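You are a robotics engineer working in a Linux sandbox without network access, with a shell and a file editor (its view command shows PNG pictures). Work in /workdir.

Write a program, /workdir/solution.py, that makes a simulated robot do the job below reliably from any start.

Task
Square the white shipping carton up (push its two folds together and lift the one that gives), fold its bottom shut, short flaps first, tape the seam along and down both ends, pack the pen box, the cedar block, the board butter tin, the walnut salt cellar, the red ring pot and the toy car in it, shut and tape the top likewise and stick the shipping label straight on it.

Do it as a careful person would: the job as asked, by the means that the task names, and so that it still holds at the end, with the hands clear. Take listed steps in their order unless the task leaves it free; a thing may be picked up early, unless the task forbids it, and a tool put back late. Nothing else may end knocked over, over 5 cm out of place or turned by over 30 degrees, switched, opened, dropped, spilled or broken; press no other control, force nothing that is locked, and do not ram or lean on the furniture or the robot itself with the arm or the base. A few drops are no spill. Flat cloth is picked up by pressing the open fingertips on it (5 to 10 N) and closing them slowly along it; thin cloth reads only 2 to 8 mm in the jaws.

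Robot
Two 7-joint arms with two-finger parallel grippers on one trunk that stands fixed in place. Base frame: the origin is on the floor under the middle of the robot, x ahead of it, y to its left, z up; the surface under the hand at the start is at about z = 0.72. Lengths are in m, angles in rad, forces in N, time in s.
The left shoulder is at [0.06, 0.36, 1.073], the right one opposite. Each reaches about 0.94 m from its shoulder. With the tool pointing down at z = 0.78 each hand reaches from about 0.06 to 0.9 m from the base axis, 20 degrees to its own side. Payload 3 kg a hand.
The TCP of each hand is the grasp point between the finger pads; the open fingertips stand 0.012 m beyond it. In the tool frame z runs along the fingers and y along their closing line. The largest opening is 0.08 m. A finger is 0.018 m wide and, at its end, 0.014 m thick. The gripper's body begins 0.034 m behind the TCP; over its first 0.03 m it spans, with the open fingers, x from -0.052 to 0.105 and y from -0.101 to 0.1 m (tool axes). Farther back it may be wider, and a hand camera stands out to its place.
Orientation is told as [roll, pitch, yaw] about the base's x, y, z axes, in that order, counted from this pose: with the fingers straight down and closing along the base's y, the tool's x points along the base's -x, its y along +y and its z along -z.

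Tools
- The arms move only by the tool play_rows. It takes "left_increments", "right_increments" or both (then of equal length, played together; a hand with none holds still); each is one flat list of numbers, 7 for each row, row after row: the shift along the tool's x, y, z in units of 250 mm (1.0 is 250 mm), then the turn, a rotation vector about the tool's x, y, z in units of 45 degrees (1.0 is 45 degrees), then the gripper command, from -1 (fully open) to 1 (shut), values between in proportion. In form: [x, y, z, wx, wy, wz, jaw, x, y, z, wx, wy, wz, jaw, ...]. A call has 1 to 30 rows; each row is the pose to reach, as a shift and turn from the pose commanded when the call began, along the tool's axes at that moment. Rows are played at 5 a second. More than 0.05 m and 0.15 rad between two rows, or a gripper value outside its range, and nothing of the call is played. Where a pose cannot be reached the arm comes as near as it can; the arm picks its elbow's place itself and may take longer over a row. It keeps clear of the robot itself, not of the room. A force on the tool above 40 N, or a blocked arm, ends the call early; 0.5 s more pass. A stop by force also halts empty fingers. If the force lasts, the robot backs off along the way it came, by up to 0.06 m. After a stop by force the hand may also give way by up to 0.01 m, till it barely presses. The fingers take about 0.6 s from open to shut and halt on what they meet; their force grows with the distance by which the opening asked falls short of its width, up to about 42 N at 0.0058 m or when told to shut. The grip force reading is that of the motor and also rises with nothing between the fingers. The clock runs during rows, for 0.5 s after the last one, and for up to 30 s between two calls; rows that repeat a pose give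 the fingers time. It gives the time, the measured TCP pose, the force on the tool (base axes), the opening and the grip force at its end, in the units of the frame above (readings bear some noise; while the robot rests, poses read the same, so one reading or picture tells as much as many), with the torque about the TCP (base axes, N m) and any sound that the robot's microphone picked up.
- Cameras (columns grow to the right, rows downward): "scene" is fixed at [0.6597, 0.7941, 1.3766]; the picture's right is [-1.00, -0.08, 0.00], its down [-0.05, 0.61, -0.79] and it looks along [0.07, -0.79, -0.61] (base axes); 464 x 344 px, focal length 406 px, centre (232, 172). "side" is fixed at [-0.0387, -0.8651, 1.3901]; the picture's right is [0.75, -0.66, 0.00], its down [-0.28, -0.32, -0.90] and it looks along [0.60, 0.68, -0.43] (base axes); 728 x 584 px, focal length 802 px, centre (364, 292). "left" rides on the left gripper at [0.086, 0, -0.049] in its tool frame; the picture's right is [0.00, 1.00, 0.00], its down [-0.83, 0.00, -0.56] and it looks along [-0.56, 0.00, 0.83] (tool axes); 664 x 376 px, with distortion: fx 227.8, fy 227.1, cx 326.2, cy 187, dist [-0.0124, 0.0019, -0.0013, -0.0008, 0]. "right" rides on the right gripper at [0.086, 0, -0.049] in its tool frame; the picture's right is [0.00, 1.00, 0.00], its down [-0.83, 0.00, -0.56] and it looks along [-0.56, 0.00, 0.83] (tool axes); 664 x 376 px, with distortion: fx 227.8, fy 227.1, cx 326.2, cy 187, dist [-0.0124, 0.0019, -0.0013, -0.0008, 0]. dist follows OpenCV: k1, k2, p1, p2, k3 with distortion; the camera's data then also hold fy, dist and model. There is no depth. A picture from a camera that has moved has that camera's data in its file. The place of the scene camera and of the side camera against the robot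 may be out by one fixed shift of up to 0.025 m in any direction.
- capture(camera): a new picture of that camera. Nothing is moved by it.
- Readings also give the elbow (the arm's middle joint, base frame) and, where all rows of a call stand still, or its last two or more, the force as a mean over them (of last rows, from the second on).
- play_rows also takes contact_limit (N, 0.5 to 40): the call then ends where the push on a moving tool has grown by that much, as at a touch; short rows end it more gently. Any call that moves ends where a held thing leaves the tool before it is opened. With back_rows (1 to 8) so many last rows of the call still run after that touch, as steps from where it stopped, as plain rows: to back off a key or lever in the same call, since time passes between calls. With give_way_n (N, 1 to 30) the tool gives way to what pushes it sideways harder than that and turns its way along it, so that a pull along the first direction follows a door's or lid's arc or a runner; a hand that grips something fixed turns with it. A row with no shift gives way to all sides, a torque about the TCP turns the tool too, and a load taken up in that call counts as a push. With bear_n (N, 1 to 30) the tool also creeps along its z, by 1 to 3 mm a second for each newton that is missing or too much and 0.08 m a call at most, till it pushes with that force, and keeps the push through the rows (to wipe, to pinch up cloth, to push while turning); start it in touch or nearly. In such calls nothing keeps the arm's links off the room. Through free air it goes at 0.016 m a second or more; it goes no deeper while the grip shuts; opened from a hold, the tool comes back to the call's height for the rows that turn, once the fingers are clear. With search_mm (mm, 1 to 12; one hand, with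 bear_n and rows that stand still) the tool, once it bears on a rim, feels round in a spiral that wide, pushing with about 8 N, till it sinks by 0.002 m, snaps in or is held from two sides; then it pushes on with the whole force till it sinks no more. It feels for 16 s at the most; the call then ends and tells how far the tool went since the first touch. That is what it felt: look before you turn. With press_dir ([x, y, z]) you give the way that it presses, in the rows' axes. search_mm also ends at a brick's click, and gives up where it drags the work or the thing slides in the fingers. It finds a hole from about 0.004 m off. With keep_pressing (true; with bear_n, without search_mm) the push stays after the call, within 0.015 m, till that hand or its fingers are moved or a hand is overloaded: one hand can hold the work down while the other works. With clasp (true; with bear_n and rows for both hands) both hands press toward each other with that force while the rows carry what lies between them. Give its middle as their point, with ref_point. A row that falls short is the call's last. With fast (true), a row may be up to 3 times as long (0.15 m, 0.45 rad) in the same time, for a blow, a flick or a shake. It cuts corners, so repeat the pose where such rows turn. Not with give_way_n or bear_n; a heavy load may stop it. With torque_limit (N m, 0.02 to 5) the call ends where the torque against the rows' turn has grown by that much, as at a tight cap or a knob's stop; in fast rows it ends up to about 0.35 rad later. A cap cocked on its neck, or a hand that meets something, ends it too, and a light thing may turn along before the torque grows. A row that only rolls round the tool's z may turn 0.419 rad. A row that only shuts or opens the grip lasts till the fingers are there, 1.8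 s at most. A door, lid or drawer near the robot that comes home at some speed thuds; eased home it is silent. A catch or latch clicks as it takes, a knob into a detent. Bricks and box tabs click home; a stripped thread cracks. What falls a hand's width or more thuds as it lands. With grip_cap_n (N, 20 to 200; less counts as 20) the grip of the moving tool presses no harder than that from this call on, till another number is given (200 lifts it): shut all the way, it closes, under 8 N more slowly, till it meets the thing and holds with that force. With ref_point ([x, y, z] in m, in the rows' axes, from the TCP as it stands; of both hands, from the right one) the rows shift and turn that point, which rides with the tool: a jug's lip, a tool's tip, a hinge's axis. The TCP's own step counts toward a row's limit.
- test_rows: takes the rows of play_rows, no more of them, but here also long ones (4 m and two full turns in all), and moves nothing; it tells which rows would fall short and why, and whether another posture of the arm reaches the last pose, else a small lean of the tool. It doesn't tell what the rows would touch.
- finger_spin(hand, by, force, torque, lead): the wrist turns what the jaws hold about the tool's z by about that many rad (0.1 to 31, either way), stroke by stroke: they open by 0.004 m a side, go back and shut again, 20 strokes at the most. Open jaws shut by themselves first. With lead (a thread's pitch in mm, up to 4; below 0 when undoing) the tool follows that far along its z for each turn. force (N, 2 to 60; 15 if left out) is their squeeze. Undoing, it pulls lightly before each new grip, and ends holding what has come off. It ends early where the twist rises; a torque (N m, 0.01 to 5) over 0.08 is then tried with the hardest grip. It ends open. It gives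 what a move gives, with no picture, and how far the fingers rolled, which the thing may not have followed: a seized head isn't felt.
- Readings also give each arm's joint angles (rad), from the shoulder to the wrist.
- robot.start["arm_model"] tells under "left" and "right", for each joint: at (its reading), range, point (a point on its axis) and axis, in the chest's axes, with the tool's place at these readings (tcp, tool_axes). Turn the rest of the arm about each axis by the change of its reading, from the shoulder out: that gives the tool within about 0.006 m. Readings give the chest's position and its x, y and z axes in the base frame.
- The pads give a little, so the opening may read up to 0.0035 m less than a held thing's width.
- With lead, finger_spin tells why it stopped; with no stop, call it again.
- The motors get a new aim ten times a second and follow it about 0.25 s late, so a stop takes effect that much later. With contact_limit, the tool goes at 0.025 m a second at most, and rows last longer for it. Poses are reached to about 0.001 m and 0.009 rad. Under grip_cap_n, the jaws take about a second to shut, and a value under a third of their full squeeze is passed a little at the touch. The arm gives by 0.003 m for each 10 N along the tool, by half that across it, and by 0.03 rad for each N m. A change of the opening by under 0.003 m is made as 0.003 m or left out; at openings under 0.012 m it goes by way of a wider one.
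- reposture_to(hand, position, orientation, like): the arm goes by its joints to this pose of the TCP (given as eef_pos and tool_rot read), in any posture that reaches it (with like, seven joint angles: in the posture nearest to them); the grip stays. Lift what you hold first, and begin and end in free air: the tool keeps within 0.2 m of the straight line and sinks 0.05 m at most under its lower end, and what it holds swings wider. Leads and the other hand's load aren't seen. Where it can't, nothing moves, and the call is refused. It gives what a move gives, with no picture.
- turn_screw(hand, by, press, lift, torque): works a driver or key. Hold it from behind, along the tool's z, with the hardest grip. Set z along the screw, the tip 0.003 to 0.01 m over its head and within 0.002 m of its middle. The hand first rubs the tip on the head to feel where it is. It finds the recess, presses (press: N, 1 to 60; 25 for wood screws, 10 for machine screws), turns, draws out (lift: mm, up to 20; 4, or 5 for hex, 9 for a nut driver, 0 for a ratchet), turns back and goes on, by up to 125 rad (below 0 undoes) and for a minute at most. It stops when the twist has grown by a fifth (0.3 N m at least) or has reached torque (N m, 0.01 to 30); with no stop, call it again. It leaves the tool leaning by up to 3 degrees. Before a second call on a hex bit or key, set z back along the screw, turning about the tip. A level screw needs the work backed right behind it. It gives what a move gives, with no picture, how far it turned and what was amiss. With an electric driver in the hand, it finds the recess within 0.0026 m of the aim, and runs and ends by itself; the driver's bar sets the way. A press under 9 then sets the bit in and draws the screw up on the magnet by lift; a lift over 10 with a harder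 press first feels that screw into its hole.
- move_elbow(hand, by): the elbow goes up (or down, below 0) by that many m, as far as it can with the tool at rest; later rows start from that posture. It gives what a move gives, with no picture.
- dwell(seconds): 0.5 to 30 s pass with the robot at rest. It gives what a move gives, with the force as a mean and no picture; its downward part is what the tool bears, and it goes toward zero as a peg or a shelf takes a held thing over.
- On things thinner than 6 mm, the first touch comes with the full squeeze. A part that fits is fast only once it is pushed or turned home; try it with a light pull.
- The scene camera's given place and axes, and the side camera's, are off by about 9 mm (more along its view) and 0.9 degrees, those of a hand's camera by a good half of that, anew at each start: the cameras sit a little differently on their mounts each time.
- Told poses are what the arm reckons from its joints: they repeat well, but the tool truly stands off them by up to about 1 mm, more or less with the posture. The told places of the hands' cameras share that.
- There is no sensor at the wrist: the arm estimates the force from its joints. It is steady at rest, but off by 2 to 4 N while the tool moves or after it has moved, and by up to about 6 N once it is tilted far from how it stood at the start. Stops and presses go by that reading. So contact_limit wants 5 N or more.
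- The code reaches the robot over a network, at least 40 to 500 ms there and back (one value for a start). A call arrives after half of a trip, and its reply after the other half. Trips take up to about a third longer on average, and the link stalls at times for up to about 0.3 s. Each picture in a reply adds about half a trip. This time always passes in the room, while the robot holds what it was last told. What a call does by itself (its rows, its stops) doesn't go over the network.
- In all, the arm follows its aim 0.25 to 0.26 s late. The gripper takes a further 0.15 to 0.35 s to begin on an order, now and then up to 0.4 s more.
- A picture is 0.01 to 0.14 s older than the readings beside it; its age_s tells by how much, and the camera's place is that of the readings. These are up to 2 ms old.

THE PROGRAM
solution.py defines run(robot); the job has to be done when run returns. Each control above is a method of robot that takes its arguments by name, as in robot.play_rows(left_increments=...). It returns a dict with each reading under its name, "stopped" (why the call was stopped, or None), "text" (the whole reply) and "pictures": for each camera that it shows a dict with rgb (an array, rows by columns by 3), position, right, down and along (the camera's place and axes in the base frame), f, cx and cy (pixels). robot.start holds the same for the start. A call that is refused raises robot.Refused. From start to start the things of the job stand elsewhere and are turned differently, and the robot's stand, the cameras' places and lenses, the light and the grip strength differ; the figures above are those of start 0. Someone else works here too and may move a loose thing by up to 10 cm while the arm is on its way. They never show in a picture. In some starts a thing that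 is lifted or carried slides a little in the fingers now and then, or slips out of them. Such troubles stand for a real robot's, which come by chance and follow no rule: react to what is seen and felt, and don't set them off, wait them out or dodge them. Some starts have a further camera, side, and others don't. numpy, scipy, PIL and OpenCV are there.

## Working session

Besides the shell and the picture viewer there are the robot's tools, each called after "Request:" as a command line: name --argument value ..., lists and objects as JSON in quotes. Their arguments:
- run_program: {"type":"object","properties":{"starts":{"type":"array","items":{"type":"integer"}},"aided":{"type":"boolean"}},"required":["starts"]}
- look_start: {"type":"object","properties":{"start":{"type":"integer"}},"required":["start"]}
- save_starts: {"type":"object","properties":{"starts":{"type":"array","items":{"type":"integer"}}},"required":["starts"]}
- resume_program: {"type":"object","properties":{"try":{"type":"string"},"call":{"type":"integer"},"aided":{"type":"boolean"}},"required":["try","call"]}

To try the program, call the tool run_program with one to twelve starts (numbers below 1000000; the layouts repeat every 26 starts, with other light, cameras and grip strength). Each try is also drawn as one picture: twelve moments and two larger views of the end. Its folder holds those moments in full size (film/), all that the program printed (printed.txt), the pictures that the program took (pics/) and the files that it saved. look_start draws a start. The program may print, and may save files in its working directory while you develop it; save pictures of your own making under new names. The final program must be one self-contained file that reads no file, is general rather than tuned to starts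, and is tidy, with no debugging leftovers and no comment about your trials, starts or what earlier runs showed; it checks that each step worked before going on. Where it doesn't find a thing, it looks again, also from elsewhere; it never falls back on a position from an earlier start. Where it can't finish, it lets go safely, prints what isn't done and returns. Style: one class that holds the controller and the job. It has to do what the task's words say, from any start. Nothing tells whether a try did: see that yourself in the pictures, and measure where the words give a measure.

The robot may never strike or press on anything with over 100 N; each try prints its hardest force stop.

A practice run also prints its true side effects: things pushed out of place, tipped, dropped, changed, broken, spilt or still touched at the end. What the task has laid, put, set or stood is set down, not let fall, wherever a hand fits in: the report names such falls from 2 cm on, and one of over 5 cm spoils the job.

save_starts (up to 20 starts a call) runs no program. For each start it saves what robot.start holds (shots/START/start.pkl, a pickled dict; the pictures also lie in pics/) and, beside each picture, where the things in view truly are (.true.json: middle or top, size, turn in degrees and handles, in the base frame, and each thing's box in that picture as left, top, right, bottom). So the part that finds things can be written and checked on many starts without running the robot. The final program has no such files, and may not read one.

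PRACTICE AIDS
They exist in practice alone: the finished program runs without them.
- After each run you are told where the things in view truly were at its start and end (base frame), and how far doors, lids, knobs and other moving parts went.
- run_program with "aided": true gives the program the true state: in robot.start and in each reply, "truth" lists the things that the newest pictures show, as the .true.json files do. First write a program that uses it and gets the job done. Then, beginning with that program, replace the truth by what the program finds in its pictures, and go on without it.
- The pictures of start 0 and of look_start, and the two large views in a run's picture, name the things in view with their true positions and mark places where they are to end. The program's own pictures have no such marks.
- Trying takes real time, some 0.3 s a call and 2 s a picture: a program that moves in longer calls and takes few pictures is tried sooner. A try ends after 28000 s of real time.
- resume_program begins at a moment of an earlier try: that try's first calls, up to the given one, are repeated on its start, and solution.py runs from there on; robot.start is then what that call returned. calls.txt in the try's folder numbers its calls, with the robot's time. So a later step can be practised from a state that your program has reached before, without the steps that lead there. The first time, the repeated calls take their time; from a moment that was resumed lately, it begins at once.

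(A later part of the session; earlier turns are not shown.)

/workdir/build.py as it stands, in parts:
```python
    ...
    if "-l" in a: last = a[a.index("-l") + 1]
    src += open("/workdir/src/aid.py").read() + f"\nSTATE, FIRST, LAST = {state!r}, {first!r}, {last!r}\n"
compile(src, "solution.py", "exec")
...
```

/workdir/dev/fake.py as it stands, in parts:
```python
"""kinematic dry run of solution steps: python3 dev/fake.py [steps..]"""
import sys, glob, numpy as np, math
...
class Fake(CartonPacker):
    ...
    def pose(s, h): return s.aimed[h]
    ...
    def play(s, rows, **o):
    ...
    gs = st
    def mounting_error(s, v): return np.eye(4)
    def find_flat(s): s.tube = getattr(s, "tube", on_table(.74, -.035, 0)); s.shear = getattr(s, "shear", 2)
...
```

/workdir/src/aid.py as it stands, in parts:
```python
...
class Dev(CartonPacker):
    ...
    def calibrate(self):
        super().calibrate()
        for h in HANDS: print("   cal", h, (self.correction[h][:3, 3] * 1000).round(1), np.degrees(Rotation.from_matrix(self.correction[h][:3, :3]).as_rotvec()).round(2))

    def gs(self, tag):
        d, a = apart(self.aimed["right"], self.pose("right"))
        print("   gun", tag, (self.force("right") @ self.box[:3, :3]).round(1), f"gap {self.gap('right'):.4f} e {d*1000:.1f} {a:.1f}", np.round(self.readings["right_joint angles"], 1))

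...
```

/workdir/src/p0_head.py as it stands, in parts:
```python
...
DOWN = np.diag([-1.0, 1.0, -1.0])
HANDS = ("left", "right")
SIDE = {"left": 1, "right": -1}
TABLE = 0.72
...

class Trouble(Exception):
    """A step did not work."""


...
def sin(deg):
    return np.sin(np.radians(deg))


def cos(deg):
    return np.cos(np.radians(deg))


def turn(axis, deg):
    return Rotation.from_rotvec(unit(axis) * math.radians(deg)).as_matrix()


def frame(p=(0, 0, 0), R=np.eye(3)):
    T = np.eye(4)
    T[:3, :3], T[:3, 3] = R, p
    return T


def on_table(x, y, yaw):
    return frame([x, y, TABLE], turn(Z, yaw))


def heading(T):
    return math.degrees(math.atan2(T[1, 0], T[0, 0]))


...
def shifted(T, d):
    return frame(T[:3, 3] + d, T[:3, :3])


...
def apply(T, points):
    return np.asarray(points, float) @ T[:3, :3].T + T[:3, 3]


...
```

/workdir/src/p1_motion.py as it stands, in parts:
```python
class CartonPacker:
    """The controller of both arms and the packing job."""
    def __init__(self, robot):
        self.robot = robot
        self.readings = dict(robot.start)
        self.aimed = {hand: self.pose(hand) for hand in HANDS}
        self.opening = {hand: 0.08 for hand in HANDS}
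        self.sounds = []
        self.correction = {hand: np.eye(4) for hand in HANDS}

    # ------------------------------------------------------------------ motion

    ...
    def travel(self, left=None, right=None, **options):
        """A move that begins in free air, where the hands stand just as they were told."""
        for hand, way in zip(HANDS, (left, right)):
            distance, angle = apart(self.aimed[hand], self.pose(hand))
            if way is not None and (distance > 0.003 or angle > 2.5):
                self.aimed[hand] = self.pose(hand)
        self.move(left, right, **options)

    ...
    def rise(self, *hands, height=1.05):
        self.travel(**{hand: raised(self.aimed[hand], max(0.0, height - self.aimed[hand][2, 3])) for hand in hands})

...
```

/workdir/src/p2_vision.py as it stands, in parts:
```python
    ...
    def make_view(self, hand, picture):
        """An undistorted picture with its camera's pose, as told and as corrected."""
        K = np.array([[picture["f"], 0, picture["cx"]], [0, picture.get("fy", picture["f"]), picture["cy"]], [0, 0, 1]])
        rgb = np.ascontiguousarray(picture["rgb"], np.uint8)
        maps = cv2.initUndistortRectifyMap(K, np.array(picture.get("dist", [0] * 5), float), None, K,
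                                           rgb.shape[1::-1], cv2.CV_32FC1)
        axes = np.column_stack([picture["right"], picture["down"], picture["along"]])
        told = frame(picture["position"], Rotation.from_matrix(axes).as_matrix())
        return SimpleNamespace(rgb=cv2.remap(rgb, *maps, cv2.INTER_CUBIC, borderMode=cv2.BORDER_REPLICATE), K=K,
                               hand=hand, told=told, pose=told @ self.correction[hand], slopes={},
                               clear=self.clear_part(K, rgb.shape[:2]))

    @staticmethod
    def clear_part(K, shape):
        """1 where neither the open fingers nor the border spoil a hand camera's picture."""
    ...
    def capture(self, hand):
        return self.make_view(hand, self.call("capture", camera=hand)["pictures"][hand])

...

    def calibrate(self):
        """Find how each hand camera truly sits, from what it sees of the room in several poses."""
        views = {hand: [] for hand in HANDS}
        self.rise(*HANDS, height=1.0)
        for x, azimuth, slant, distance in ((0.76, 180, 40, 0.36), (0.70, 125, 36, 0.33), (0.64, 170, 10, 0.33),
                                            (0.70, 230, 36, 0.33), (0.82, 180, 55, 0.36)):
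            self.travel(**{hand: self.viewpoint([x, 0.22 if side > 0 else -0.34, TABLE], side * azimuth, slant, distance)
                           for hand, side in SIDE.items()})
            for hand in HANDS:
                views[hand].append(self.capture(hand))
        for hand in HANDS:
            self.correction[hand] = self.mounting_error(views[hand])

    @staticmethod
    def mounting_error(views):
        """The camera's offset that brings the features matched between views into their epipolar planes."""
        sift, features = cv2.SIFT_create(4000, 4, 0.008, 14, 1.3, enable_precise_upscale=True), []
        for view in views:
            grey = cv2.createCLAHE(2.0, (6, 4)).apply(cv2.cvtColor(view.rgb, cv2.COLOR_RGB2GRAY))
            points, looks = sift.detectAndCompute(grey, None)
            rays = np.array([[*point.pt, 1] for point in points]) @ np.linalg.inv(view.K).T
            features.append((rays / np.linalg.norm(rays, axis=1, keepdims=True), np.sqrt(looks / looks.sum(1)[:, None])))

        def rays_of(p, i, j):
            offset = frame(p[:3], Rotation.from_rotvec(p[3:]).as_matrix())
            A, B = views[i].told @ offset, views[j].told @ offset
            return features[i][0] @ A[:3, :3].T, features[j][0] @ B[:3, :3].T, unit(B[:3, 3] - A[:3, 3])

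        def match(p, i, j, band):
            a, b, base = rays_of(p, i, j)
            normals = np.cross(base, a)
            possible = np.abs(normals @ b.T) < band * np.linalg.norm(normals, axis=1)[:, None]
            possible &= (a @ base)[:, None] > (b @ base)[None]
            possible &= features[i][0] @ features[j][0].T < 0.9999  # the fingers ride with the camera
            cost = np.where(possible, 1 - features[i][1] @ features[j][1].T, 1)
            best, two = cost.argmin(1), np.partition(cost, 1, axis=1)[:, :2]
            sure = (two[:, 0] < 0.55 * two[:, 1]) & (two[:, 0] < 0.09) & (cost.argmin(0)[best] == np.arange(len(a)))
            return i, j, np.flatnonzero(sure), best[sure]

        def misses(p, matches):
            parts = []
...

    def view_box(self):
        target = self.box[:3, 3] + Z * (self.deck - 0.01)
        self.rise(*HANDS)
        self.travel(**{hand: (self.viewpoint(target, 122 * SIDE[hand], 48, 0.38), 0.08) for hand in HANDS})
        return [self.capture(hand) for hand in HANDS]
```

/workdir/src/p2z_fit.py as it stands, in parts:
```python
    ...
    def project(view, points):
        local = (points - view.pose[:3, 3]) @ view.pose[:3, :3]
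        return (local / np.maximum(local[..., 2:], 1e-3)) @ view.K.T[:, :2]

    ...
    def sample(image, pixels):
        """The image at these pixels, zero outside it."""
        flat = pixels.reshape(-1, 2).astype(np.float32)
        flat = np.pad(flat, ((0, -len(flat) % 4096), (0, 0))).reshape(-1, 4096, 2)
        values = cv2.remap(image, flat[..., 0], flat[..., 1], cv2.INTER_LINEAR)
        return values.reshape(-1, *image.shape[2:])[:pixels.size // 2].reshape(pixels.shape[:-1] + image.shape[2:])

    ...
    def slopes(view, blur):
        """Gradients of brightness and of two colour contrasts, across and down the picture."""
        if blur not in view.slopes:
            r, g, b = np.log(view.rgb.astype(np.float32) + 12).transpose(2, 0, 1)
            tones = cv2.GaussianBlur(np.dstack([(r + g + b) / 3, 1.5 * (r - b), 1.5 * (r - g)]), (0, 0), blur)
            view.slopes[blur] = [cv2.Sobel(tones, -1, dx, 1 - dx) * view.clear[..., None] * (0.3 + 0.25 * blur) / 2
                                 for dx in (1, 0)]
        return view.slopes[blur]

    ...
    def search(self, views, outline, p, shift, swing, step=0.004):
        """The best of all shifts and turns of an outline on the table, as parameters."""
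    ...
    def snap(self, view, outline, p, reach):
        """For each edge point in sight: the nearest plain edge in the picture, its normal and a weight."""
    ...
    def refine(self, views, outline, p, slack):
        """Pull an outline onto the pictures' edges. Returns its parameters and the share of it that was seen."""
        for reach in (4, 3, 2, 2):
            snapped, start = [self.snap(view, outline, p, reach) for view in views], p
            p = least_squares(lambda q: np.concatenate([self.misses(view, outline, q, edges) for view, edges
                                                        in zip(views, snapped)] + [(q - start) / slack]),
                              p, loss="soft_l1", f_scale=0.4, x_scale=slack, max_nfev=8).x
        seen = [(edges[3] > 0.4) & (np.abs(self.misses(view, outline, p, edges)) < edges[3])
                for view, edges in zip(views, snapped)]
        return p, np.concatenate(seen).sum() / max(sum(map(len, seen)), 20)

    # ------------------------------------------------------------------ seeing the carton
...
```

View /workdir/v/m.png

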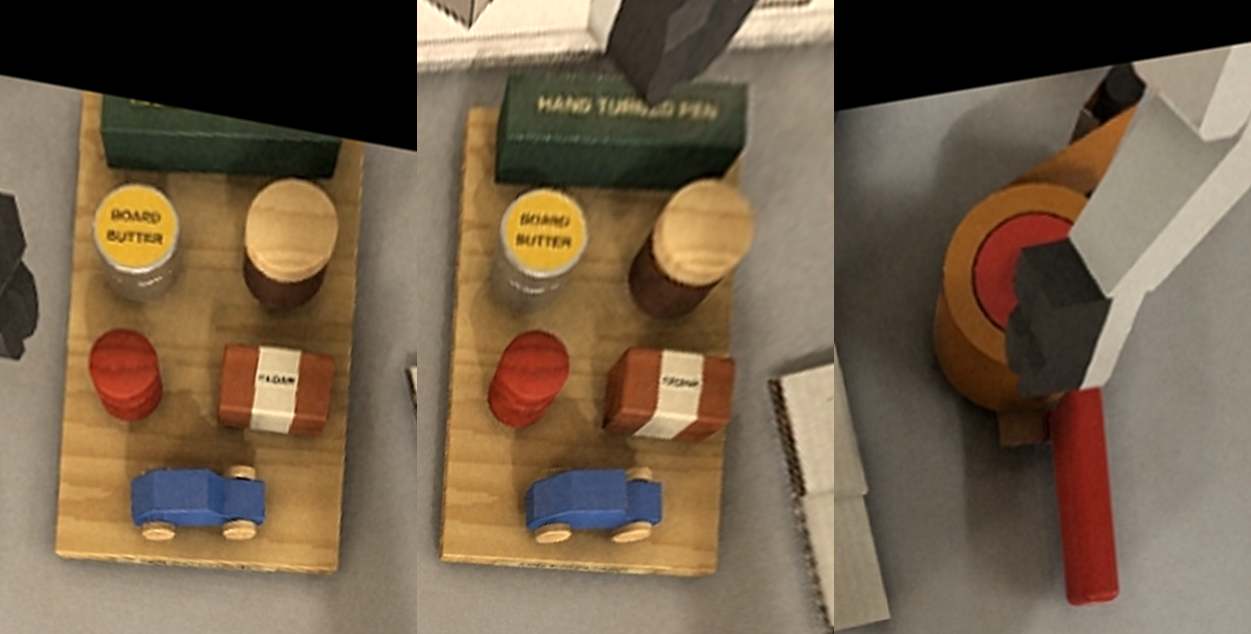

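```bash
cd /workdir; python3 - <<'E'
import re
s=open('src/p2_vision.py').read()
a=s.index('    def calibrate(self):'); b=s.index('    def view_box(self):')
s=s[:a]+s[b:]
s=s.replace('''        return SimpleNamespace(rgb=cv2.remap(rgb, *maps, cv2.INTER_CUBIC, borderMode=cv2.BORDER_REPLICATE), K=K,
                               hand=hand, told=told, pose=told @ self.correction[hand], slopes={},
                               clear=self.clear_part(K, rgb.shape[:2]))
''','''        rgb = cv2.remap(rgb, *maps, cv2.INTER_CUBIC, borderMode=cv2.BORDER_REPLICATE)
        r, g, b = np.log(rgb.astype(np.float32) + 12).transpose(2, 0, 1)
        return SimpleNamespace(rgb=rgb, tones=np.dstack([(r + g + b) / 3, r - g, g - b]), slopes={}, K=K, hand=hand,
                               told=told, pose=told @ self.correction[hand], clear=self.clear_part(K, rgb.shape[:2]))
''')
open('src/p2_vision.py','w').write(s)
s=open('src/p2z_fit.py').read()
s=s.replace('''            r, g, b = np.log(view.rgb.astype(np.float32) + 12).transpose(2, 0, 1)
            tones = cv2.GaussianBlur(np.dstack([(r + g + b) / 3, 1.5 * (r - b), 1.5 * (r - g)]), (0, 0), blur)
''','''            tones = cv2.GaussianBlur(view.tones @ np.float32([[1, 0, 0], [0, 1.5, 1.5], [0, 1.5, 0]]), (0, 0), blur)
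''')
s+='''
    def calibrate(self):
        """Look at the flat carton from several sides and fit its place and the cameras' mounts to all views."""
        views = []
        self.rise(*HANDS, height=1.0)
        for x, y, azimuth, slant, distance in CALIBRATION_VIEWS:
            self.travel(**{hand: self.viewpoint([x, side * y - 0.11, TABLE], side * azimuth, slant, distance)
                           for hand, side in SIDE.items()})
            views += self.look(*HANDS)
        self.fit_mounts(views)

    def fit_mounts(self, views):
        def mount(q):
            for hand, offset in zip(HANDS, q[4:].reshape(2, 6)):
                self.correction[hand] = frame(offset[:3], Rotation.from_rotvec(offset[3:]).as_matrix())
            for view in views:
                view.pose = view.told @ self.correction[view.hand]

        def misses(q):
            mount(q)
            return np.concatenate([self.misses(view, outline, q[:4], edges) for view, edges in zip(views, snapped)]
                                  + [50 * q[4:]])

        outline = self.lying_outline
        p = self.search(views[2:4], outline, np.array([0.72, -0.04, 0, 2]), 0.12, 24, 0.006)
        snapped = [self.snap(view, outline, self.refine([view], outline, self.search([view], outline, p, 0.015, 2, 0.003),
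                                                        [0.01, 0.01, 3, 0.1])[0], 4) for view in views]
        q = np.r_[p, np.zeros(12)]
        for reach in (4, 3, 2, 2):
            q = least_squares(misses, q, loss="cauchy", f_scale=0.5, x_scale=[0.01, 0.01, 1, 1] + [0.01] * 12,
                              max_nfev=8).x
            mount(q)
            snapped = [self.snap(view, outline, q[:4], reach) for view in views]
        self.tube, self.shear = on_table(*q[:3]), q[3]
        card = apply(self.tube, list(itertools.product(np.linspace(-0.12, 0.12, 9), np.linspace(-0.27, 0.1, 13), [0.008])))
        for hand in HANDS:
            self.white[hand] = np.median(np.concatenate([
                self.sample(view.tones, pixels)[self.sample(view.clear, pixels) > 0.99]
                for view in views if view.hand == hand for pixels in [self.project(view, card)]]), 0)
        return [self.share_seen(view, outline, q[:4], edges) for view, edges in zip(views, snapped)]

    # ------------------------------------------------------------------ seeing things by their colours

    def paint(self, view, solids, T, level, step, size):
        """One mask for each solid of a thing at T, as the camera sees it cast on a level plane."""
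        eye, canvas = view.pose[:3, 3], np.zeros((2 * size + 1,) * 2, np.uint8)
        for k, (_, length, width, u, v, low, high) in enumerate(solids):
            rim = ([(a * length / 2, b * width / 2) for a in (1, -1) for b in (1, -1)] if width
                   else [(cos(a) * length / 2, sin(a) * length / 2) for a in range(0, 360, 15)])
            rays = apply(T, [[u + a, v + b, z] for a, b in rim for z in (low, high)]) - eye
            cast = (eye + rays * (level - eye[2]) / rays[:, 2:] - T[:3, 3])[:, 1::-1] / step + size
            cv2.fillConvexPoly(canvas, cv2.convexHull(np.round(cast * 16).astype(np.int32)), k + 1, cv2.LINE_8, 4)
        return [(canvas == k + 1).astype(np.float32) for k in range(len(solids))]

    def match(self, view, solids, T, reach, turns, step):
        """The shift and turn of a thing from T at which its colours fit the picture best, and how well they do."""
        level = T[2, 3] + np.mean([solid[5:] for solid in solids])
        size = int((max(math.hypot(abs(u) + length / 2, abs(v) + (width or length) / 2) + high - low
                        for _, length, width, u, v, low, high in solids) + 0.012) / step)
        steps = int(reach / step)
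        grid = np.mgrid[-size - steps:size + steps + 1, -size - steps:size + steps + 1].transpose(1, 2, 0) * step
        pixels = self.project(view, np.dstack([T[:2, 3] + grid, np.full(grid.shape[:2], level)]))
        tones, clear = self.sample(view.tones, pixels) - self.white[view.hand], self.sample(view.clear, pixels)
        colours = {solid[0] for solid in solids}
        likeness = {colour: (clear * np.exp(-np.sum(((tones - TONES[colour][:3]) / TONES[colour][3:]) ** 4, 2))
                             ).astype(np.float32) for colour in colours}
        best = (-1, T)
        for angle in turns:
            turned = frame(T[:3, 3], turn(Z, angle) @ T[:3, :3])
            masks, score = self.paint(view, solids, turned, level, step, size), 0
            for colour in colours:
                mask = sum(mask for mask, solid in zip(masks, solids) if solid[0] == colour)
                core, halo = (cv2.GaussianBlur(mask, (0, 0), blur / step) for blur in (0.0015, 0.006))
                kernel = core - 0.7 * halo
                score = score + cv2.matchTemplate(likeness[colour], kernel / (np.sum(kernel * mask) + 1), cv2.TM_CCORR)
            i, j = np.unravel_index(score.argmax(), score.shape)
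            if score[i, j] / len(colours) > best[0]:
                best = (score[i, j] / len(colours), shifted(turned, step * np.array([i - steps, j - steps, 0])))
        return best

    def spot(self, view, name, near, reach, swing):
        """How well a thing is seen within reach and swing of a pose, and its pose."""
        solids = SOLIDS[name]
        swing *= any(width or u for _, _, width, u, *_ in solids)
        T = self.match(view, solids, near, reach, np.arange(-swing, swing + 1, 10), 0.003)[1]
        T = self.match(view, solids, T, 0.02, np.arange(-8, 9, 4) if swing else [0], 0.0015)[1]
        return self.match(view, solids, T, 0.004, np.arange(-3, 3.1, 0.75) if swing else [0], 0.0007)
'''
s=s.replace('''        seen = [(edges[3] > 0.4) & (np.abs(self.misses(view, outline, p, edges)) < edges[3])
                for view, edges in zip(views, snapped)]
        return p, np.concatenate(seen).sum() / max(sum(map(len, seen)), 20)
''','''        return p, np.mean([self.share_seen(view, outline, p, edges) for view, edges in zip(views, snapped)])

    def share_seen(self, view, outline, p, snapped):
        weight = snapped[3]
        return np.sum((weight > 0.4) & (np.abs(self.misses(view, outline, p, snapped)) < weight)) / max(len(weight), 20)
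''')
open('src/p2z_fit.py','w').write(s)
s=open('src/p2_vision.py').read()
s=s.replace('''    @staticmethod
    def viewpoint(''','''    def look(self, *hands):
        """Let the hands come to rest and take a picture with each."""
        self.play({hand: [(self.aimed[hand], self.opening[hand])] for hand in hands})
        return [self.capture(hand) for hand in hands]

    @staticmethod
    def viewpoint(''').replace("        return [self.capture(hand) for hand in HANDS]\n","        return self.look(*HANDS)\n")
open('src/p2_vision.py','w').write(s)
s=open('src/p0_head.py').read()
s=s.replace('''

class Trouble''','''
# Where the left hand looks at the flat carton from: target x and y, azimuth, slant, distance. The right mirrors it.
CALIBRATION_VIEWS = [(0.74, 0.16, 180, 32, 0.33), (0.74, 0.06, 135, 50, 0.37), (0.70, 0.06, 90, 42, 0.35),
                     (0.68, 0.16, 135, 15, 0.34)]

# Colours as logarithms against the carton's white: lightness, red over green, green over blue, and their leeways.
TONES = {
    "red": (-0.85, 0.85, 0.1, 0.8, 0.3, 0.25), "tape": (-0.7, 0.37, 0.45, 0.8, 0.17, 0.25),
    "green": (-0.95, -0.13, 0.08, 0.7, 0.12, 0.2), "blue": (-0.65, -0.22, -0.48, 0.8, 0.2, 0.28),
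    "yellow": (-0.25, 0.15, 0.8, 0.7, 0.2, 0.35), "cedar": (-0.65, 0.5, 0.22, 0.6, 0.2, 0.2),
    "walnut": (-1.3, 0.3, 0.08, 0.5, 0.22, 0.22), "maple": (0.0, 0.12, 0.25, 0.45, 0.15, 0.15),
    "paper": (0.1, 0.0, 0.0, 0.55, 0.12, 0.14), "black": (-1.5, -0.05, -0.12, 0.6, 0.15, 0.17),
}

# The solids by which a thing is known, from the lowest: colour, length, width (0 if round), middle, bottom and top.
SOLIDS = {
    "pen box": [("green", 0.15, 0.04, 0, 0, 0, 0.024)],
    "cedar block": [("cedar", 0.023, 0.042, 0.0235, 0, 0, 0.022), ("cedar", 0.023, 0.042, -0.0235, 0, 0, 0.022)],
    "board butter tin": [("yellow", 0.047, 0, 0, 0, 0.026, 0.026)],
    "walnut salt cellar": [("walnut", 0.053, 0, 0, 0, 0, 0.028), ("maple", 0.055, 0, 0, 0, 0.028, 0.037)],
    "red ring pot": [("red", 0.04, 0, 0, 0, 0, 0.034)],
    "toy car": [("blue", 0.08, 0.028, 0, 0, 0.007, 0.028)],
    "tape gun": [("red", 0.14, 0.02, -0.05, 0, 0.014, 0.044), ("tape", 0.11, 0, 0.075, 0.0245, 0.005, 0.053),
                 ("red", 0.066, 0, 0.075, 0.0245, 0.056, 0.056)],
    "shipping label": [("black", 0.12, 0.118, 0, 0, 0, 0.074), ("paper", 0.076, 0.114, 0, 0, 0.075, 0.075)],
}


class Trouble''')
open('src/p0_head.py','w').write(s)
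s=open('src/p1_motion.py').read()
s=s.replace("        self.correction = {hand: np.eye(4) for hand in HANDS}\n","        self.correction = {hand: np.eye(4) for hand in HANDS}\n        self.white = {}\n")
open('src/p1_motion.py','w').write(s)
s=open('dev/fake.py').read()
s=s.replace("def mounting_error(s, v): return np.eye(4)","def fit_mounts(s, v): return [1]*8")
open('dev/fake.py','w').write(s)
s=open('src/aid.py').read()
s=s.replace('''        super().calibrate()
''','''        super().calibrate()
        print("   flat", self.tube[:2, 3].round(4), round(heading(self.tube), 1), round(self.shear, 1), self.white, self._seen["C"]["centre"], self._seen["C"]["yaw"])
''')
s=s.replace('''    def gs(self, tag):''','''    def survey(self):
        self.rise(*HANDS, height=1.0)
        self.travel(left=frame([0.66, 0.23, 0.98], DOWN), right=frame([0.70, -0.42, 1.0], DOWN)); self.look(*HANDS)
        self.travel(left=frame([0.80, 0.23, 0.86], turn(Z, 90) @ DOWN), right=self.viewpoint([0.9, -0.3, 0.79], 180, 45, 0.25)); self.look(*HANDS)
        self.travel(left=frame([0.70, 0.23, 0.86], turn(Z, -90) @ DOWN), right=frame([0.74, -0.46, 0.9], DOWN)); self.look(*HANDS)

    STEPS = ["calibrate", "survey"] if False else CartonPacker.STEPS

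    def gs(self, tag):''')
open('src/aid.py','w').write(s)
E
python3 dev/fake.py calibrate; sed -i 's/"survey"\] if False/"survey"] if True/' src/aid.py; python3 build.py; sed -i 's/"survey"\] if True/"survey"] if False/' src/aid.py
```

```text
== calibrate
```

Request:
run_program --starts '[0,2,4,5,8,15]' --aided true

```text
start 0: the program ran to its end; ended at 33 s after 30 calls; force stops 0; side effects: none; picture: runs/042_start0/film.png
truly, at the start (base frame, m): white shipping carton middle [0.688, -0.039, 0.722], turned -82.0 degrees; pen box middle [0.887, 0.225, 0.747], turned -89.0 degrees; white shipping carton inside top [0.644, -0.045, 0.808], turned -82.0 degrees; cedar block middle [0.72, 0.181, 0.746], turned -93.0 degrees; board butter tin middle [0.805, 0.273, 0.748], turned -90.0 degrees; walnut salt cellar middle [0.805, 0.179, 0.753], turned -90.0 degrees; red ring pot middle [0.72, 0.275, 0.752], turned -90.0 degrees; toy car middle [0.645, 0.225, 0.752], turned -86.0 degrees; shipping label middle [0.928, -0.304, 0.795], turned -91.0 degrees; order board middle [0.765, 0.225, 0.727], turned -90.0 degrees; white shipping carton back bottom flap middle [0.619, -0.22, 0.732], turned to 0.0 degrees (shut 90.0, open 0.0); white shipping carton right bottom flap middle [0.628, -0.255, 0.725], turned to -0.0 degrees (shut 90.0, open 0.0); white shipping carton back wall middle [0.712, -0.207, 0.732], turned to 178.0 degrees (shut 90.0, open 0.0); white shipping carton right wall middle [0.717, -0.242, 0.725], turned to 2.0 degrees (shut 90.0, open 0.0); white shipping carton left bottom flap middle [0.594, -0.017, 0.729], turned to 0.0 degrees (shut 90.0, open 0.0); white shipping carton front bottom flap middle [0.595, -0.052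, 0.722], turned to 0.0 degrees (shut 90.0, open 0.0)
truly, at the end (base frame, m): white shipping carton middle [0.688, -0.039, 0.722], turned -82.0 degrees; pen box middle [0.887, 0.225, 0.747], turned -89.0 degrees; white shipping carton inside top [0.644, -0.045, 0.808], turned -82.0 degrees; cedar block middle [0.72, 0.181, 0.746], turned -93.0 degrees; board butter tin middle [0.805, 0.273, 0.748], turned -90.0 degrees; walnut salt cellar middle [0.805, 0.179, 0.753], turned -90.0 degrees; red ring pot middle [0.72, 0.275, 0.752], turned -90.0 degrees; toy car middle [0.645, 0.225, 0.752], turned -86.0 degrees; shipping label middle [0.928, -0.304, 0.795], turned -91.0 degrees; order board middle [0.765, 0.225, 0.727], turned -90.0 degrees; red tape gun middle [0.742, -0.469, 0.749], turned 3.0 degrees; white shipping carton left top flap middle [0.772, 0.008, 0.729], turned to 0.0 degrees (shut 90.0, open 0.0); white shipping carton left wall middle [0.683, -0.004, 0.729], turned to 2.0 degrees (shut 90.0, open 0.0); white shipping carton right wall middle [0.717, -0.242, 0.725], turned to 2.0 degrees (shut 90.0, open 0.0); white shipping carton right bottom flap middle [0.628, -0.255, 0.725], turned to -0.0 degrees (shut 90.0, open 0.0); white shipping carton right top flap middle [0.806, -0.229, 0.725], turned to -0.0 degrees (shut 90.0, open 0.0)
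truly, parts that move: white shipping carton back bottom flap turns from 90 (shut) to 0 (open) degrees: 0 at the start, 0 to 0 on the way, 0 at the end; white shipping carton right bottom flap turns from 90 (shut) to 0 (open) degrees: -0 at the start, -0 to -0 on the way, -0 at the end; white shipping carton back wall turns from 90 (shut) to 0 (open) degrees: 178 at the start, 178 to 178 on the way, 178 at the end; white shipping carton right wall turns from 90 (shut) to 0 (open) degrees: 2 at the start, 2 to 2 on the way, 2 at the end; white shipping carton left bottom flap turns from 90 (shut) to 0 (open) degrees: 0 at the start, 0 to 0 on the way, 0 at the end; white shipping carton front bottom flap turns from 90 (shut) to 0 (open) degrees: 0 at the start, 0 to 0 on the way, 0 at the end; white shipping carton left wall turns from 90 (shut) to 0 (open) degrees: 2 at the start, 2 to 2 on the way, 2 at the end; white shipping carton left top flap turns from 90 (shut) to 0 (open) degrees: 0 at the start, 0 to 0 on the way, 0 at the end
== calibrate call=0 t=0 real=0
   flat [ 0.688  -0.0384] 8.1 1.9 {'left': array([4.892867  , 0.03526051, 0.07331356], dtype=float32), 'right': array([4.937412  , 0.07274675, 0.10550848], dtype=float32)} [0.688, -0.039, 0.722] -82.0
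   cal left [ -3.8  -0.5 -12.3] [ 0.62  0.58 -0.07]
   cal right [3.8 2.4 7.4] [-0.41 -0.58  0.04]
== survey call=17 t=14 real=19
== end call=30 t=32 real=35

start 2: the program ran to its end; ended at 32 s after 30 calls; force stops 0; side effects: none; picture: runs/042_start2/film.png
truly, at the start (base frame, m): white shipping carton middle [0.719, -0.033, 0.722], turned -90.0 degrees; pen box middle [0.887, 0.225, 0.747], turned -89.0 degrees; white shipping carton inside top [0.674, -0.033, 0.808], turned -90.0 degrees; cedar block middle [0.72, 0.181, 0.746], turned -93.0 degrees; board butter tin middle [0.805, 0.273, 0.748], turned -90.0 degrees; walnut salt cellar middle [0.805, 0.179, 0.753], turned -90.0 degrees; red ring pot middle [0.72, 0.275, 0.752], turned -90.0 degrees; toy car middle [0.645, 0.225, 0.752], turned -86.0 degrees; shipping label middle [0.941, -0.307, 0.795], turned -88.0 degrees; white shipping carton back bottom flap middle [0.625, -0.203, 0.732], turned to 0.0 degrees (shut 90.0, open 0.0); white shipping carton right bottom flap middle [0.629, -0.238, 0.725], turned to -0.0 degrees (shut 90.0, open 0.0); white shipping carton front bottom flap middle [0.625, -0.033, 0.722], turned to 0.0 degrees (shut 90.0, open 0.0); white shipping carton back wall middle [0.719, -0.202, 0.732], turned to 178.0 degrees (shut 90.0, open 0.0); white shipping carton left bottom flap middle [0.629, 0.002, 0.729], turned to 0.0 degrees (shut 90.0, open 0.0); white shipping carton right wall middle [0.719, -0.238, 0.725], turned to 2.0 degrees (shut 90.0, open 0.0); white shipping carton left wall middle [0.719, 0.003, 0.729], turned to 2.0 degrees (shut 90.0, open 0.0)
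truly, at the end (base frame, m): white shipping carton middle [0.719, -0.033, 0.722], turned -90.0 degrees; pen box middle [0.887, 0.225, 0.747], turned -89.0 degrees; white shipping carton inside top [0.674, -0.033, 0.808], turned -90.0 degrees; cedar block middle [0.72, 0.181, 0.746], turned -93.0 degrees; board butter tin middle [0.805, 0.273, 0.748], turned -90.0 degrees; walnut salt cellar middle [0.805, 0.179, 0.753], turned -90.0 degrees; red ring pot middle [0.72, 0.275, 0.752], turned -90.0 degrees; toy car middle [0.645, 0.225, 0.752], turned -86.0 degrees; shipping label middle [0.941, -0.307, 0.795], turned -88.0 degrees; order board middle [0.765, 0.225, 0.727], turned -90.0 degrees; red tape gun middle [0.827, -0.472, 0.749], turned 10.0 degrees; white shipping carton left wall middle [0.719, 0.003, 0.729], turned to 2.0 degrees (shut 90.0, open 0.0); white shipping carton left bottom flap middle [0.629, 0.002, 0.729], turned to 0.0 degrees (shut 90.0, open 0.0); white shipping carton right wall middle [0.719, -0.238, 0.725], turned to 2.0 degrees (shut 90.0, open 0.0); white shipping carton left top flap middle [0.809, 0.003, 0.729], turned to 0.0 degrees (shut 90.0, open 0.0); white shipping carton right top flap middle [0.809, -0.238, 0.725], turned to -0.0 degrees (shut 90.0, open 0.0)
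truly, parts that move: white shipping carton back bottom flap turns from 90 (shut) to 0 (open) degrees: 0 at the start, 0 to 0 on the way, 0 at the end; white shipping carton right bottom flap turns from 90 (shut) to 0 (open) degrees: -0 at the start, -0 to -0 on the way, -0 at the end; white shipping carton front bottom flap turns from 90 (shut) to 0 (open) degrees: 0 at the start, 0 to 0 on the way, 0 at the end; white shipping carton back wall turns from 90 (shut) to 0 (open) degrees: 178 at the start, 178 to 178 on the way, 178 at the end; white shipping carton left bottom flap turns from 90 (shut) to 0 (open) degrees: 0 at the start, 0 to 0 on the way, 0 at the end; white shipping carton right wall turns from 90 (shut) to 0 (open) degrees: 2 at the start, 2 to 2 on the way, 2 at the end; white shipping carton left wall turns from 90 (shut) to 0 (open) degrees: 2 at the start, 2 to 2 on the way, 2 at the end; white shipping carton right top flap turns from 90 (shut) to 0 (open) degrees: -0 at the start, -0 to -0 on the way, -0 at the end
== calibrate call=0 t=0 real=0
   flat [ 0.7201 -0.0319] 0.0 2.0 {'left': array([4.843804 , 0.0401548, 0.1065584], dtype=float32), 'right': array([4.862021  , 0.06458005, 0.1317941 ], dtype=float32)} [0.719, -0.033, 0.722] -90.0
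   cal left [-3.8  3.8  0.1] [-0.11 -0.16  0.7 ]
   cal right [-1.8 -1.7  1.8] [ 0.11 -0.16 -0.34]
== survey call=17 t=13 real=19
== end call=30 t=32 real=36

start 4: the program ran to its end; ended at 35 s after 30 calls; force stops 0; side effects: none; picture: runs/042_start4/film.png
truly, at the start (base frame, m): white shipping carton middle [0.721, -0.053, 0.722], turned -92.0 degrees; pen box middle [0.887, 0.225, 0.747], turned -89.0 degrees; white shipping carton inside top [0.677, -0.051, 0.808], turned -92.0 degrees; cedar block middle [0.72, 0.181, 0.746], turned -93.0 degrees; board butter tin middle [0.805, 0.273, 0.748], turned -90.0 degrees; walnut salt cellar middle [0.805, 0.179, 0.753], turned -90.0 degrees; red ring pot middle [0.72, 0.275, 0.752], turned -90.0 degrees; toy car middle [0.645, 0.225, 0.752], turned -86.0 degrees; shipping label middle [0.951, -0.301, 0.795], turned -86.0 degrees; white shipping carton back bottom flap middle [0.621, -0.218, 0.732], turned to 0.0 degrees (shut 90.0, open 0.0); white shipping carton right bottom flap middle [0.623, -0.254, 0.725], turned to -0.0 degrees (shut 90.0, open 0.0); white shipping carton front bottom flap middle [0.628, -0.049, 0.722], turned to 0.0 degrees (shut 90.0, open 0.0); white shipping carton left bottom flap middle [0.633, -0.014, 0.729], turned to 0.0 degrees (shut 90.0, open 0.0); white shipping carton back wall middle [0.714, -0.222, 0.732], turned to 178.0 degrees (shut 90.0, open 0.0); white shipping carton right wall middle [0.713, -0.258, 0.725], turned to 2.0 degrees (shut 90.0, open 0.0); white shipping carton left wall middle [0.723, -0.018, 0.729], turned to 2.0 degrees (shut 90.0, open 0.0)
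truly, at the end (base frame, m): white shipping carton middle [0.721, -0.053, 0.722], turned -92.0 degrees; pen box middle [0.887, 0.225, 0.747], turned -89.0 degrees; white shipping carton inside top [0.677, -0.051, 0.808], turned -92.0 degrees; cedar block middle [0.72, 0.181, 0.746], turned -93.0 degrees; board butter tin middle [0.805, 0.273, 0.748], turned -90.0 degrees; walnut salt cellar middle [0.805, 0.179, 0.753], turned -90.0 degrees; red ring pot middle [0.72, 0.275, 0.752], turned -90.0 degrees; toy car middle [0.645, 0.225, 0.752], turned -86.0 degrees; shipping label middle [0.951, -0.301, 0.795], turned -86.0 degrees; order board middle [0.765, 0.225, 0.727], turned -90.0 degrees; red tape gun middle [0.802, -0.475, 0.749], turned -9.0 degrees; white shipping carton right wall middle [0.713, -0.258, 0.725], turned to 2.0 degrees (shut 90.0, open 0.0); white shipping carton right top flap middle [0.803, -0.261, 0.725], turned to -0.0 degrees (shut 90.0, open 0.0); white shipping carton left wall middle [0.723, -0.018, 0.729], turned to 2.0 degrees (shut 90.0, open 0.0); white shipping carton left bottom flap middle [0.633, -0.014, 0.729], turned to 0.0 degrees (shut 90.0, open 0.0); white shipping carton back wall middle [0.714, -0.222, 0.732], turned to 178.0 degrees (shut 90.0, open 0.0)
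truly, parts that move: white shipping carton back bottom flap turns from 90 (shut) to 0 (open) degrees: 0 at the start, 0 to 0 on the way, 0 at the end; white shipping carton right bottom flap turns from 90 (shut) to 0 (open) degrees: -0 at the start, -0 to -0 on the way, -0 at the end; white shipping carton front bottom flap turns from 90 (shut) to 0 (open) degrees: 0 at the start, 0 to 0 on the way, 0 at the end; white shipping carton left bottom flap turns from 90 (shut) to 0 (open) degrees: 0 at the start, 0 to 0 on the way, 0 at the end; white shipping carton back wall turns from 90 (shut) to 0 (open) degrees: 178 at the start, 178 to 178 on the way, 178 at the end; white shipping carton right wall turns from 90 (shut) to 0 (open) degrees: 2 at the start, 2 to 2 on the way, 2 at the end; white shipping carton left wall turns from 90 (shut) to 0 (open) degrees: 2 at the start, 2 to 2 on the way, 2 at the end; white shipping carton right top flap turns from 90 (shut) to 0 (open) degrees: -0 at the start, -0 to -0 on the way, -0 at the end
== calibrate call=0 t=0 real=0
   flat [ 0.7212 -0.0525] -2.4 2.0 {'left': array([4.6404223 , 0.10136624, 0.13266698], dtype=float32), 'right': array([4.738799  , 0.08312738, 0.12018759], dtype=float32)} [0.721, -0.053, 0.722] -92.0
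   cal left [-1.2 -0.8 -3.7] [-0.45  0.2  -0.18]
   cal right [-1.3  3.8 -5.3] [-0.25  0.13  0.01]
== survey call=17 t=15 real=26
== end call=30 t=35 real=42

start 5: the program ran to its end; ended at 38 s after 30 calls; force stops 0; side effects: none; picture: runs/042_start5/film.png
truly, at the start (base frame, m): white shipping carton middle [0.683, -0.055, 0.722], turned -77.0 degrees; pen box middle [0.929, 0.218, 0.747], turned -93.0 degrees; white shipping carton inside top [0.639, -0.066, 0.808], turned -77.0 degrees; cedar block middle [0.759, 0.184, 0.746], turned -97.0 degrees; board butter tin middle [0.85, 0.271, 0.748], turned -94.0 degrees; walnut salt cellar middle [0.844, 0.177, 0.753], turned -94.0 degrees; red ring pot middle [0.765, 0.278, 0.752], turned -94.0 degrees; toy car middle [0.687, 0.233, 0.752], turned -90.0 degrees; shipping label middle [0.933, -0.254, 0.795], turned -111.0 degrees; white shipping carton back bottom flap middle [0.63, -0.242, 0.732], turned to 0.0 degrees (shut 90.0, open 0.0); white shipping carton front bottom flap middle [0.591, -0.077, 0.722], turned to 0.0 degrees (shut 90.0, open 0.0); white shipping carton back wall middle [0.721, -0.221, 0.732], turned to 178.0 degrees (shut 90.0, open 0.0); white shipping carton left bottom flap middle [0.587, -0.042, 0.729], turned to 0.0 degrees (shut 90.0, open 0.0); order board middle [0.807, 0.225, 0.727], turned -94.0 degrees; white shipping carton left wall middle [0.675, -0.021, 0.729], turned to 2.0 degrees (shut 90.0, open 0.0); white shipping carton back top flap middle [0.812, -0.2, 0.732], turned to 0.0 degrees (shut 90.0, open 0.0)
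truly, at the end (base frame, m): white shipping carton middle [0.683, -0.055, 0.722], turned -77.0 degrees; pen box middle [0.929, 0.218, 0.747], turned -93.0 degrees; white shipping carton inside top [0.639, -0.066, 0.808], turned -77.0 degrees; cedar block middle [0.759, 0.184, 0.746], turned -97.0 degrees; board butter tin middle [0.85, 0.271, 0.748], turned -94.0 degrees; walnut salt cellar middle [0.844, 0.177, 0.753], turned -94.0 degrees; red ring pot middle [0.765, 0.278, 0.752], turned -94.0 degrees; toy car middle [0.687, 0.233, 0.752], turned -90.0 degrees; shipping label middle [0.933, -0.254, 0.795], turned -111.0 degrees; red tape gun middle [0.774, -0.461, 0.749], turned 5.0 degrees; order board middle [0.807, 0.225, 0.727], turned -94.0 degrees; white shipping carton right wall middle [0.729, -0.255, 0.725], turned to 2.0 degrees (shut 90.0, open 0.0); white shipping carton left top flap middle [0.762, -0.001, 0.729], turned to 0.0 degrees (shut 90.0, open 0.0); white shipping carton right bottom flap middle [0.641, -0.275, 0.725], turned to -0.0 degrees (shut 90.0, open 0.0); white shipping carton left wall middle [0.675, -0.021, 0.729], turned to 2.0 degrees (shut 90.0, open 0.0); white shipping carton back wall middle [0.721, -0.221, 0.732], turned to 178.0 degrees (shut 90.0, open 0.0)
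truly, parts that move: white shipping carton back bottom flap turns from 90 (shut) to 0 (open) degrees: 0 at the start, 0 to 0 on the way, 0 at the end; white shipping carton front bottom flap turns from 90 (shut) to 0 (open) degrees: 0 at the start, 0 to 0 on the way, 0 at the end; white shipping carton back wall turns from 90 (shut) to 0 (open) degrees: 178 at the start, 178 to 178 on the way, 178 at the end; white shipping carton left bottom flap turns from 90 (shut) to 0 (open) degrees: 0 at the start, 0 to 0 on the way, 0 at the end; white shipping carton left wall turns from 90 (shut) to 0 (open) degrees: 2 at the start, 2 to 2 on the way, 2 at the end; white shipping carton back top flap turns from 90 (shut) to 0 (open) degrees: 0 at the start, 0 to 0 on the way, 0 at the end; white shipping carton left top flap turns from 90 (shut) to 0 (open) degrees: 0 at the start, 0 to 0 on the way, 0 at the end; white shipping carton front top flap turns from 90 (shut) to 0 (open) degrees: 0 at the start, 0 to 0 on the way, 0 at the end
== calibrate call=0 t=0 real=0
   flat [ 0.6823 -0.055 ] 13.1 2.0 {'left': array([4.922486  , 0.09561668, 0.16070569], dtype=float32), 'right': array([4.8589716 , 0.06842206, 0.1355217 ], dtype=float32)} [0.683, -0.055, 0.722] -77.0
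   cal left [-3.  -1.6  3.2] [ 0.05  0.48 -0.05]
   cal right [-2.9  4.4 -0.3] [ 0.53  0.4  -0.06]
== survey call=17 t=16 real=26
== end call=30 t=37 real=42

start 8: the program ran to its end; ended at 35 s after 30 calls; force stops 0; side effects: none; picture: runs/042_start8/film.png
truly, at the start (base frame, m): white shipping carton middle [0.733, -0.043, 0.722], turned -88.0 degrees; pen box middle [0.924, 0.21, 0.747], turned -97.0 degrees; white shipping carton inside top [0.688, -0.045, 0.808], turned -88.0 degrees; cedar block middle [0.752, 0.191, 0.746], turned -101.0 degrees; board butter tin middle [0.849, 0.27, 0.748], turned -98.0 degrees; walnut salt cellar middle [0.836, 0.177, 0.753], turned -98.0 degrees; red ring pot middle [0.766, 0.284, 0.752], turned -98.0 degrees; toy car middle [0.684, 0.246, 0.752], turned -94.0 degrees; shipping label middle [0.94, -0.288, 0.795], turned -87.0 degrees; white shipping carton back bottom flap middle [0.644, -0.216, 0.732], turned to 0.0 degrees (shut 90.0, open 0.0); white shipping carton front bottom flap middle [0.639, -0.046, 0.722], turned to 0.0 degrees (shut 90.0, open 0.0); white shipping carton left bottom flap middle [0.642, -0.011, 0.729], turned to 0.0 degrees (shut 90.0, open 0.0); white shipping carton right bottom flap middle [0.649, -0.251, 0.725], turned to -0.0 degrees (shut 90.0, open 0.0); white shipping carton back wall middle [0.738, -0.213, 0.732], turned to 178.0 degrees (shut 90.0, open 0.0); white shipping carton left wall middle [0.731, -0.008, 0.729], turned to 2.0 degrees (shut 90.0, open 0.0); white shipping carton right wall middle [0.739, -0.249, 0.725], turned to 2.0 degrees (shut 90.0, open 0.0)
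truly, at the end (base frame, m): white shipping carton middle [0.733, -0.043, 0.722], turned -88.0 degrees; pen box middle [0.924, 0.21, 0.747], turned -97.0 degrees; white shipping carton inside top [0.688, -0.045, 0.808], turned -88.0 degrees; cedar block middle [0.752, 0.191, 0.746], turned -101.0 degrees; board butter tin middle [0.849, 0.27, 0.748], turned -98.0 degrees; walnut salt cellar middle [0.836, 0.177, 0.753], turned -98.0 degrees; red ring pot middle [0.766, 0.284, 0.752], turned -98.0 degrees; toy car middle [0.684, 0.246, 0.752], turned -94.0 degrees; shipping label middle [0.94, -0.288, 0.795], turned -87.0 degrees; order board middle [0.803, 0.228, 0.727], turned -98.0 degrees; red tape gun middle [0.825, -0.491, 0.749], turned 19.0 degrees; white shipping carton left wall middle [0.731, -0.008, 0.729], turned to 2.0 degrees (shut 90.0, open 0.0); white shipping carton right wall middle [0.739, -0.249, 0.725], turned to 2.0 degrees (shut 90.0, open 0.0); white shipping carton left bottom flap middle [0.642, -0.011, 0.729], turned to 0.0 degrees (shut 90.0, open 0.0); white shipping carton right bottom flap middle [0.649, -0.251, 0.725], turned to -0.0 degrees (shut 90.0, open 0.0); white shipping carton right top flap middle [0.829, -0.245, 0.725], turned to -0.0 degrees (shut 90.0, open 0.0)
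truly, parts that move: white shipping carton back bottom flap turns from 90 (shut) to 0 (open) degrees: 0 at the start, 0 to 0 on the way, 0 at the end; white shipping carton front bottom flap turns from 90 (shut) to 0 (open) degrees: 0 at the start, 0 to 0 on the way, 0 at the end; white shipping carton left bottom flap turns from 90 (shut) to 0 (open) degrees: 0 at the start, 0 to 0 on the way, 0 at the end; white shipping carton right bottom flap turns from 90 (shut) to 0 (open) degrees: -0 at the start, -0 to -0 on the way, -0 at the end; white shipping carton back wall turns from 90 (shut) to 0 (open) degrees: 178 at the start, 178 to 178 on the way, 178 at the end; white shipping carton left wall turns from 90 (shut) to 0 (open) degrees: 2 at the start, 2 to 2 on the way, 2 at the end; white shipping carton right wall turns from 90 (shut) to 0 (open) degrees: 2 at the start, 2 to 2 on the way, 2 at the end; white shipping carton right top flap turns from 90 (shut) to 0 (open) degrees: -0 at the start, -0 to -0 on the way, -0 at the end
== calibrate call=0 t=0 real=0
   flat [ 0.732  -0.0433] 1.9 1.9 {'left': array([4.8630743 , 0.01414153, 0.10499331], dtype=float32), 'right': array([4.9401407 , 0.0369284 , 0.09820434], dtype=float32)} [0.733, -0.043, 0.722] -88.0
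   cal left [ 5.3 -0.2  4.3] [ 0.07 -0.35 -0.01]
   cal right [1.7 2.9 4.4] [-0.22  0.34  0.02]
== survey call=17 t=14 real=26
== end call=30 t=34 real=42

start 15: the program ran to its end; ended at 35 s after 30 calls; force stops 0; side effects: none; picture: runs/042_start15/film.png
truly, at the start (base frame, m): white shipping carton middle [0.74, -0.035, 0.722], turned -90.0 degrees; pen box middle [0.887, 0.225, 0.747], turned -89.0 degrees; white shipping carton inside top [0.695, -0.035, 0.808], turned -90.0 degrees; cedar block middle [0.72, 0.181, 0.746], turned -93.0 degrees; board butter tin middle [0.805, 0.273, 0.748], turned -90.0 degrees; walnut salt cellar middle [0.805, 0.179, 0.753], turned -90.0 degrees; red ring pot middle [0.72, 0.275, 0.752], turned -90.0 degrees; toy car middle [0.645, 0.225, 0.752], turned -86.0 degrees; shipping label middle [0.924, -0.32, 0.795], turned -90.0 degrees; white shipping carton back bottom flap middle [0.646, -0.205, 0.732], turned to 0.0 degrees (shut 90.0, open 0.0); white shipping carton right bottom flap middle [0.65, -0.24, 0.725], turned to -0.0 degrees (shut 90.0, open 0.0); white shipping carton back wall middle [0.74, -0.205, 0.732], turned to 178.0 degrees (shut 90.0, open 0.0); white shipping carton back top flap middle [0.834, -0.205, 0.732], turned to 0.0 degrees (shut 90.0, open 0.0); red tape gun middle [0.77, -0.45, 0.749], turned 0.0 degrees; order board middle [0.765, 0.225, 0.727], turned -90.0 degrees; white shipping carton front bottom flap middle [0.646, -0.035, 0.722], turned to 0.0 degrees (shut 90.0, open 0.0)
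truly, at the end (base frame, m): white shipping carton middle [0.74, -0.035, 0.722], turned -90.0 degrees; pen box middle [0.887, 0.225, 0.747], turned -89.0 degrees; white shipping carton inside top [0.695, -0.035, 0.808], turned -90.0 degrees; cedar block middle [0.72, 0.181, 0.746], turned -93.0 degrees; board butter tin middle [0.805, 0.273, 0.748], turned -90.0 degrees; walnut salt cellar middle [0.805, 0.179, 0.753], turned -90.0 degrees; red ring pot middle [0.72, 0.275, 0.752], turned -90.0 degrees; toy car middle [0.645, 0.225, 0.752], turned -86.0 degrees; shipping label middle [0.924, -0.32, 0.795], turned -90.0 degrees; order board middle [0.765, 0.225, 0.727], turned -90.0 degrees; red tape gun middle [0.77, -0.45, 0.749], turned 0.0 degrees; white shipping carton left wall middle [0.74, 0.0, 0.729], turned to 2.0 degrees (shut 90.0, open 0.0); white shipping carton left bottom flap middle [0.65, 0.0, 0.729], turned to 0.0 degrees (shut 90.0, open 0.0); white shipping carton right wall middle [0.74, -0.24, 0.725], turned to 2.0 degrees (shut 90.0, open 0.0); label feeder middle [0.95, -0.32, 0.757], turned -90.0 degrees; white shipping carton right bottom flap middle [0.65, -0.24, 0.725], turned to -0.0 degrees (shut 90.0, open 0.0)
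truly, parts that move: white shipping carton back bottom flap turns from 90 (shut) to 0 (open) degrees: 0 at the start, 0 to 0 on the way, 0 at the end; white shipping carton right bottom flap turns from 90 (shut) to 0 (open) degrees: -0 at the start, -0 to -0 on the way, -0 at the end; white shipping carton back wall turns from 90 (shut) to 0 (open) degrees: 178 at the start, 178 to 178 on the way, 178 at the end; white shipping carton back top flap turns from 90 (shut) to 0 (open) degrees: 0 at the start, 0 to 0 on the way, 0 at the end; white shipping carton front bottom flap turns from 90 (shut) to 0 (open) degrees: 0 at the start, 0 to 0 on the way, 0 at the end; white shipping carton left bottom flap turns from 90 (shut) to 0 (open) degrees: 0 at the start, 0 to 0 on the way, 0 at the end; white shipping carton left wall turns from 90 (shut) to 0 (open) degrees: 2 at the start, 2 to 2 on the way, 2 at the end; white shipping carton left top flap turns from 90 (shut) to 0 (open) degrees: 0 at the start, 0 to 0 on the way, 0 at the end
== calibrate call=0 t=0 real=0
   flat [ 0.7412 -0.0346] -0.0 2.0 {'left': array([4.8189583 , 0.09920816, 0.14116222], dtype=float32), 'right': array([4.7698627 , 0.10424551, 0.16631675], dtype=float32)} [0.74, -0.035, 0.722] -90.0
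   cal left [1.  6.3 7.8] [ 0.19 -0.03 -0.07]
   cal right [ 1.5 -3.1 -5.9] [-0.36  0.36 -0.57]
== survey call=17 t=14 real=27
== end call=30 t=34 real=43
```

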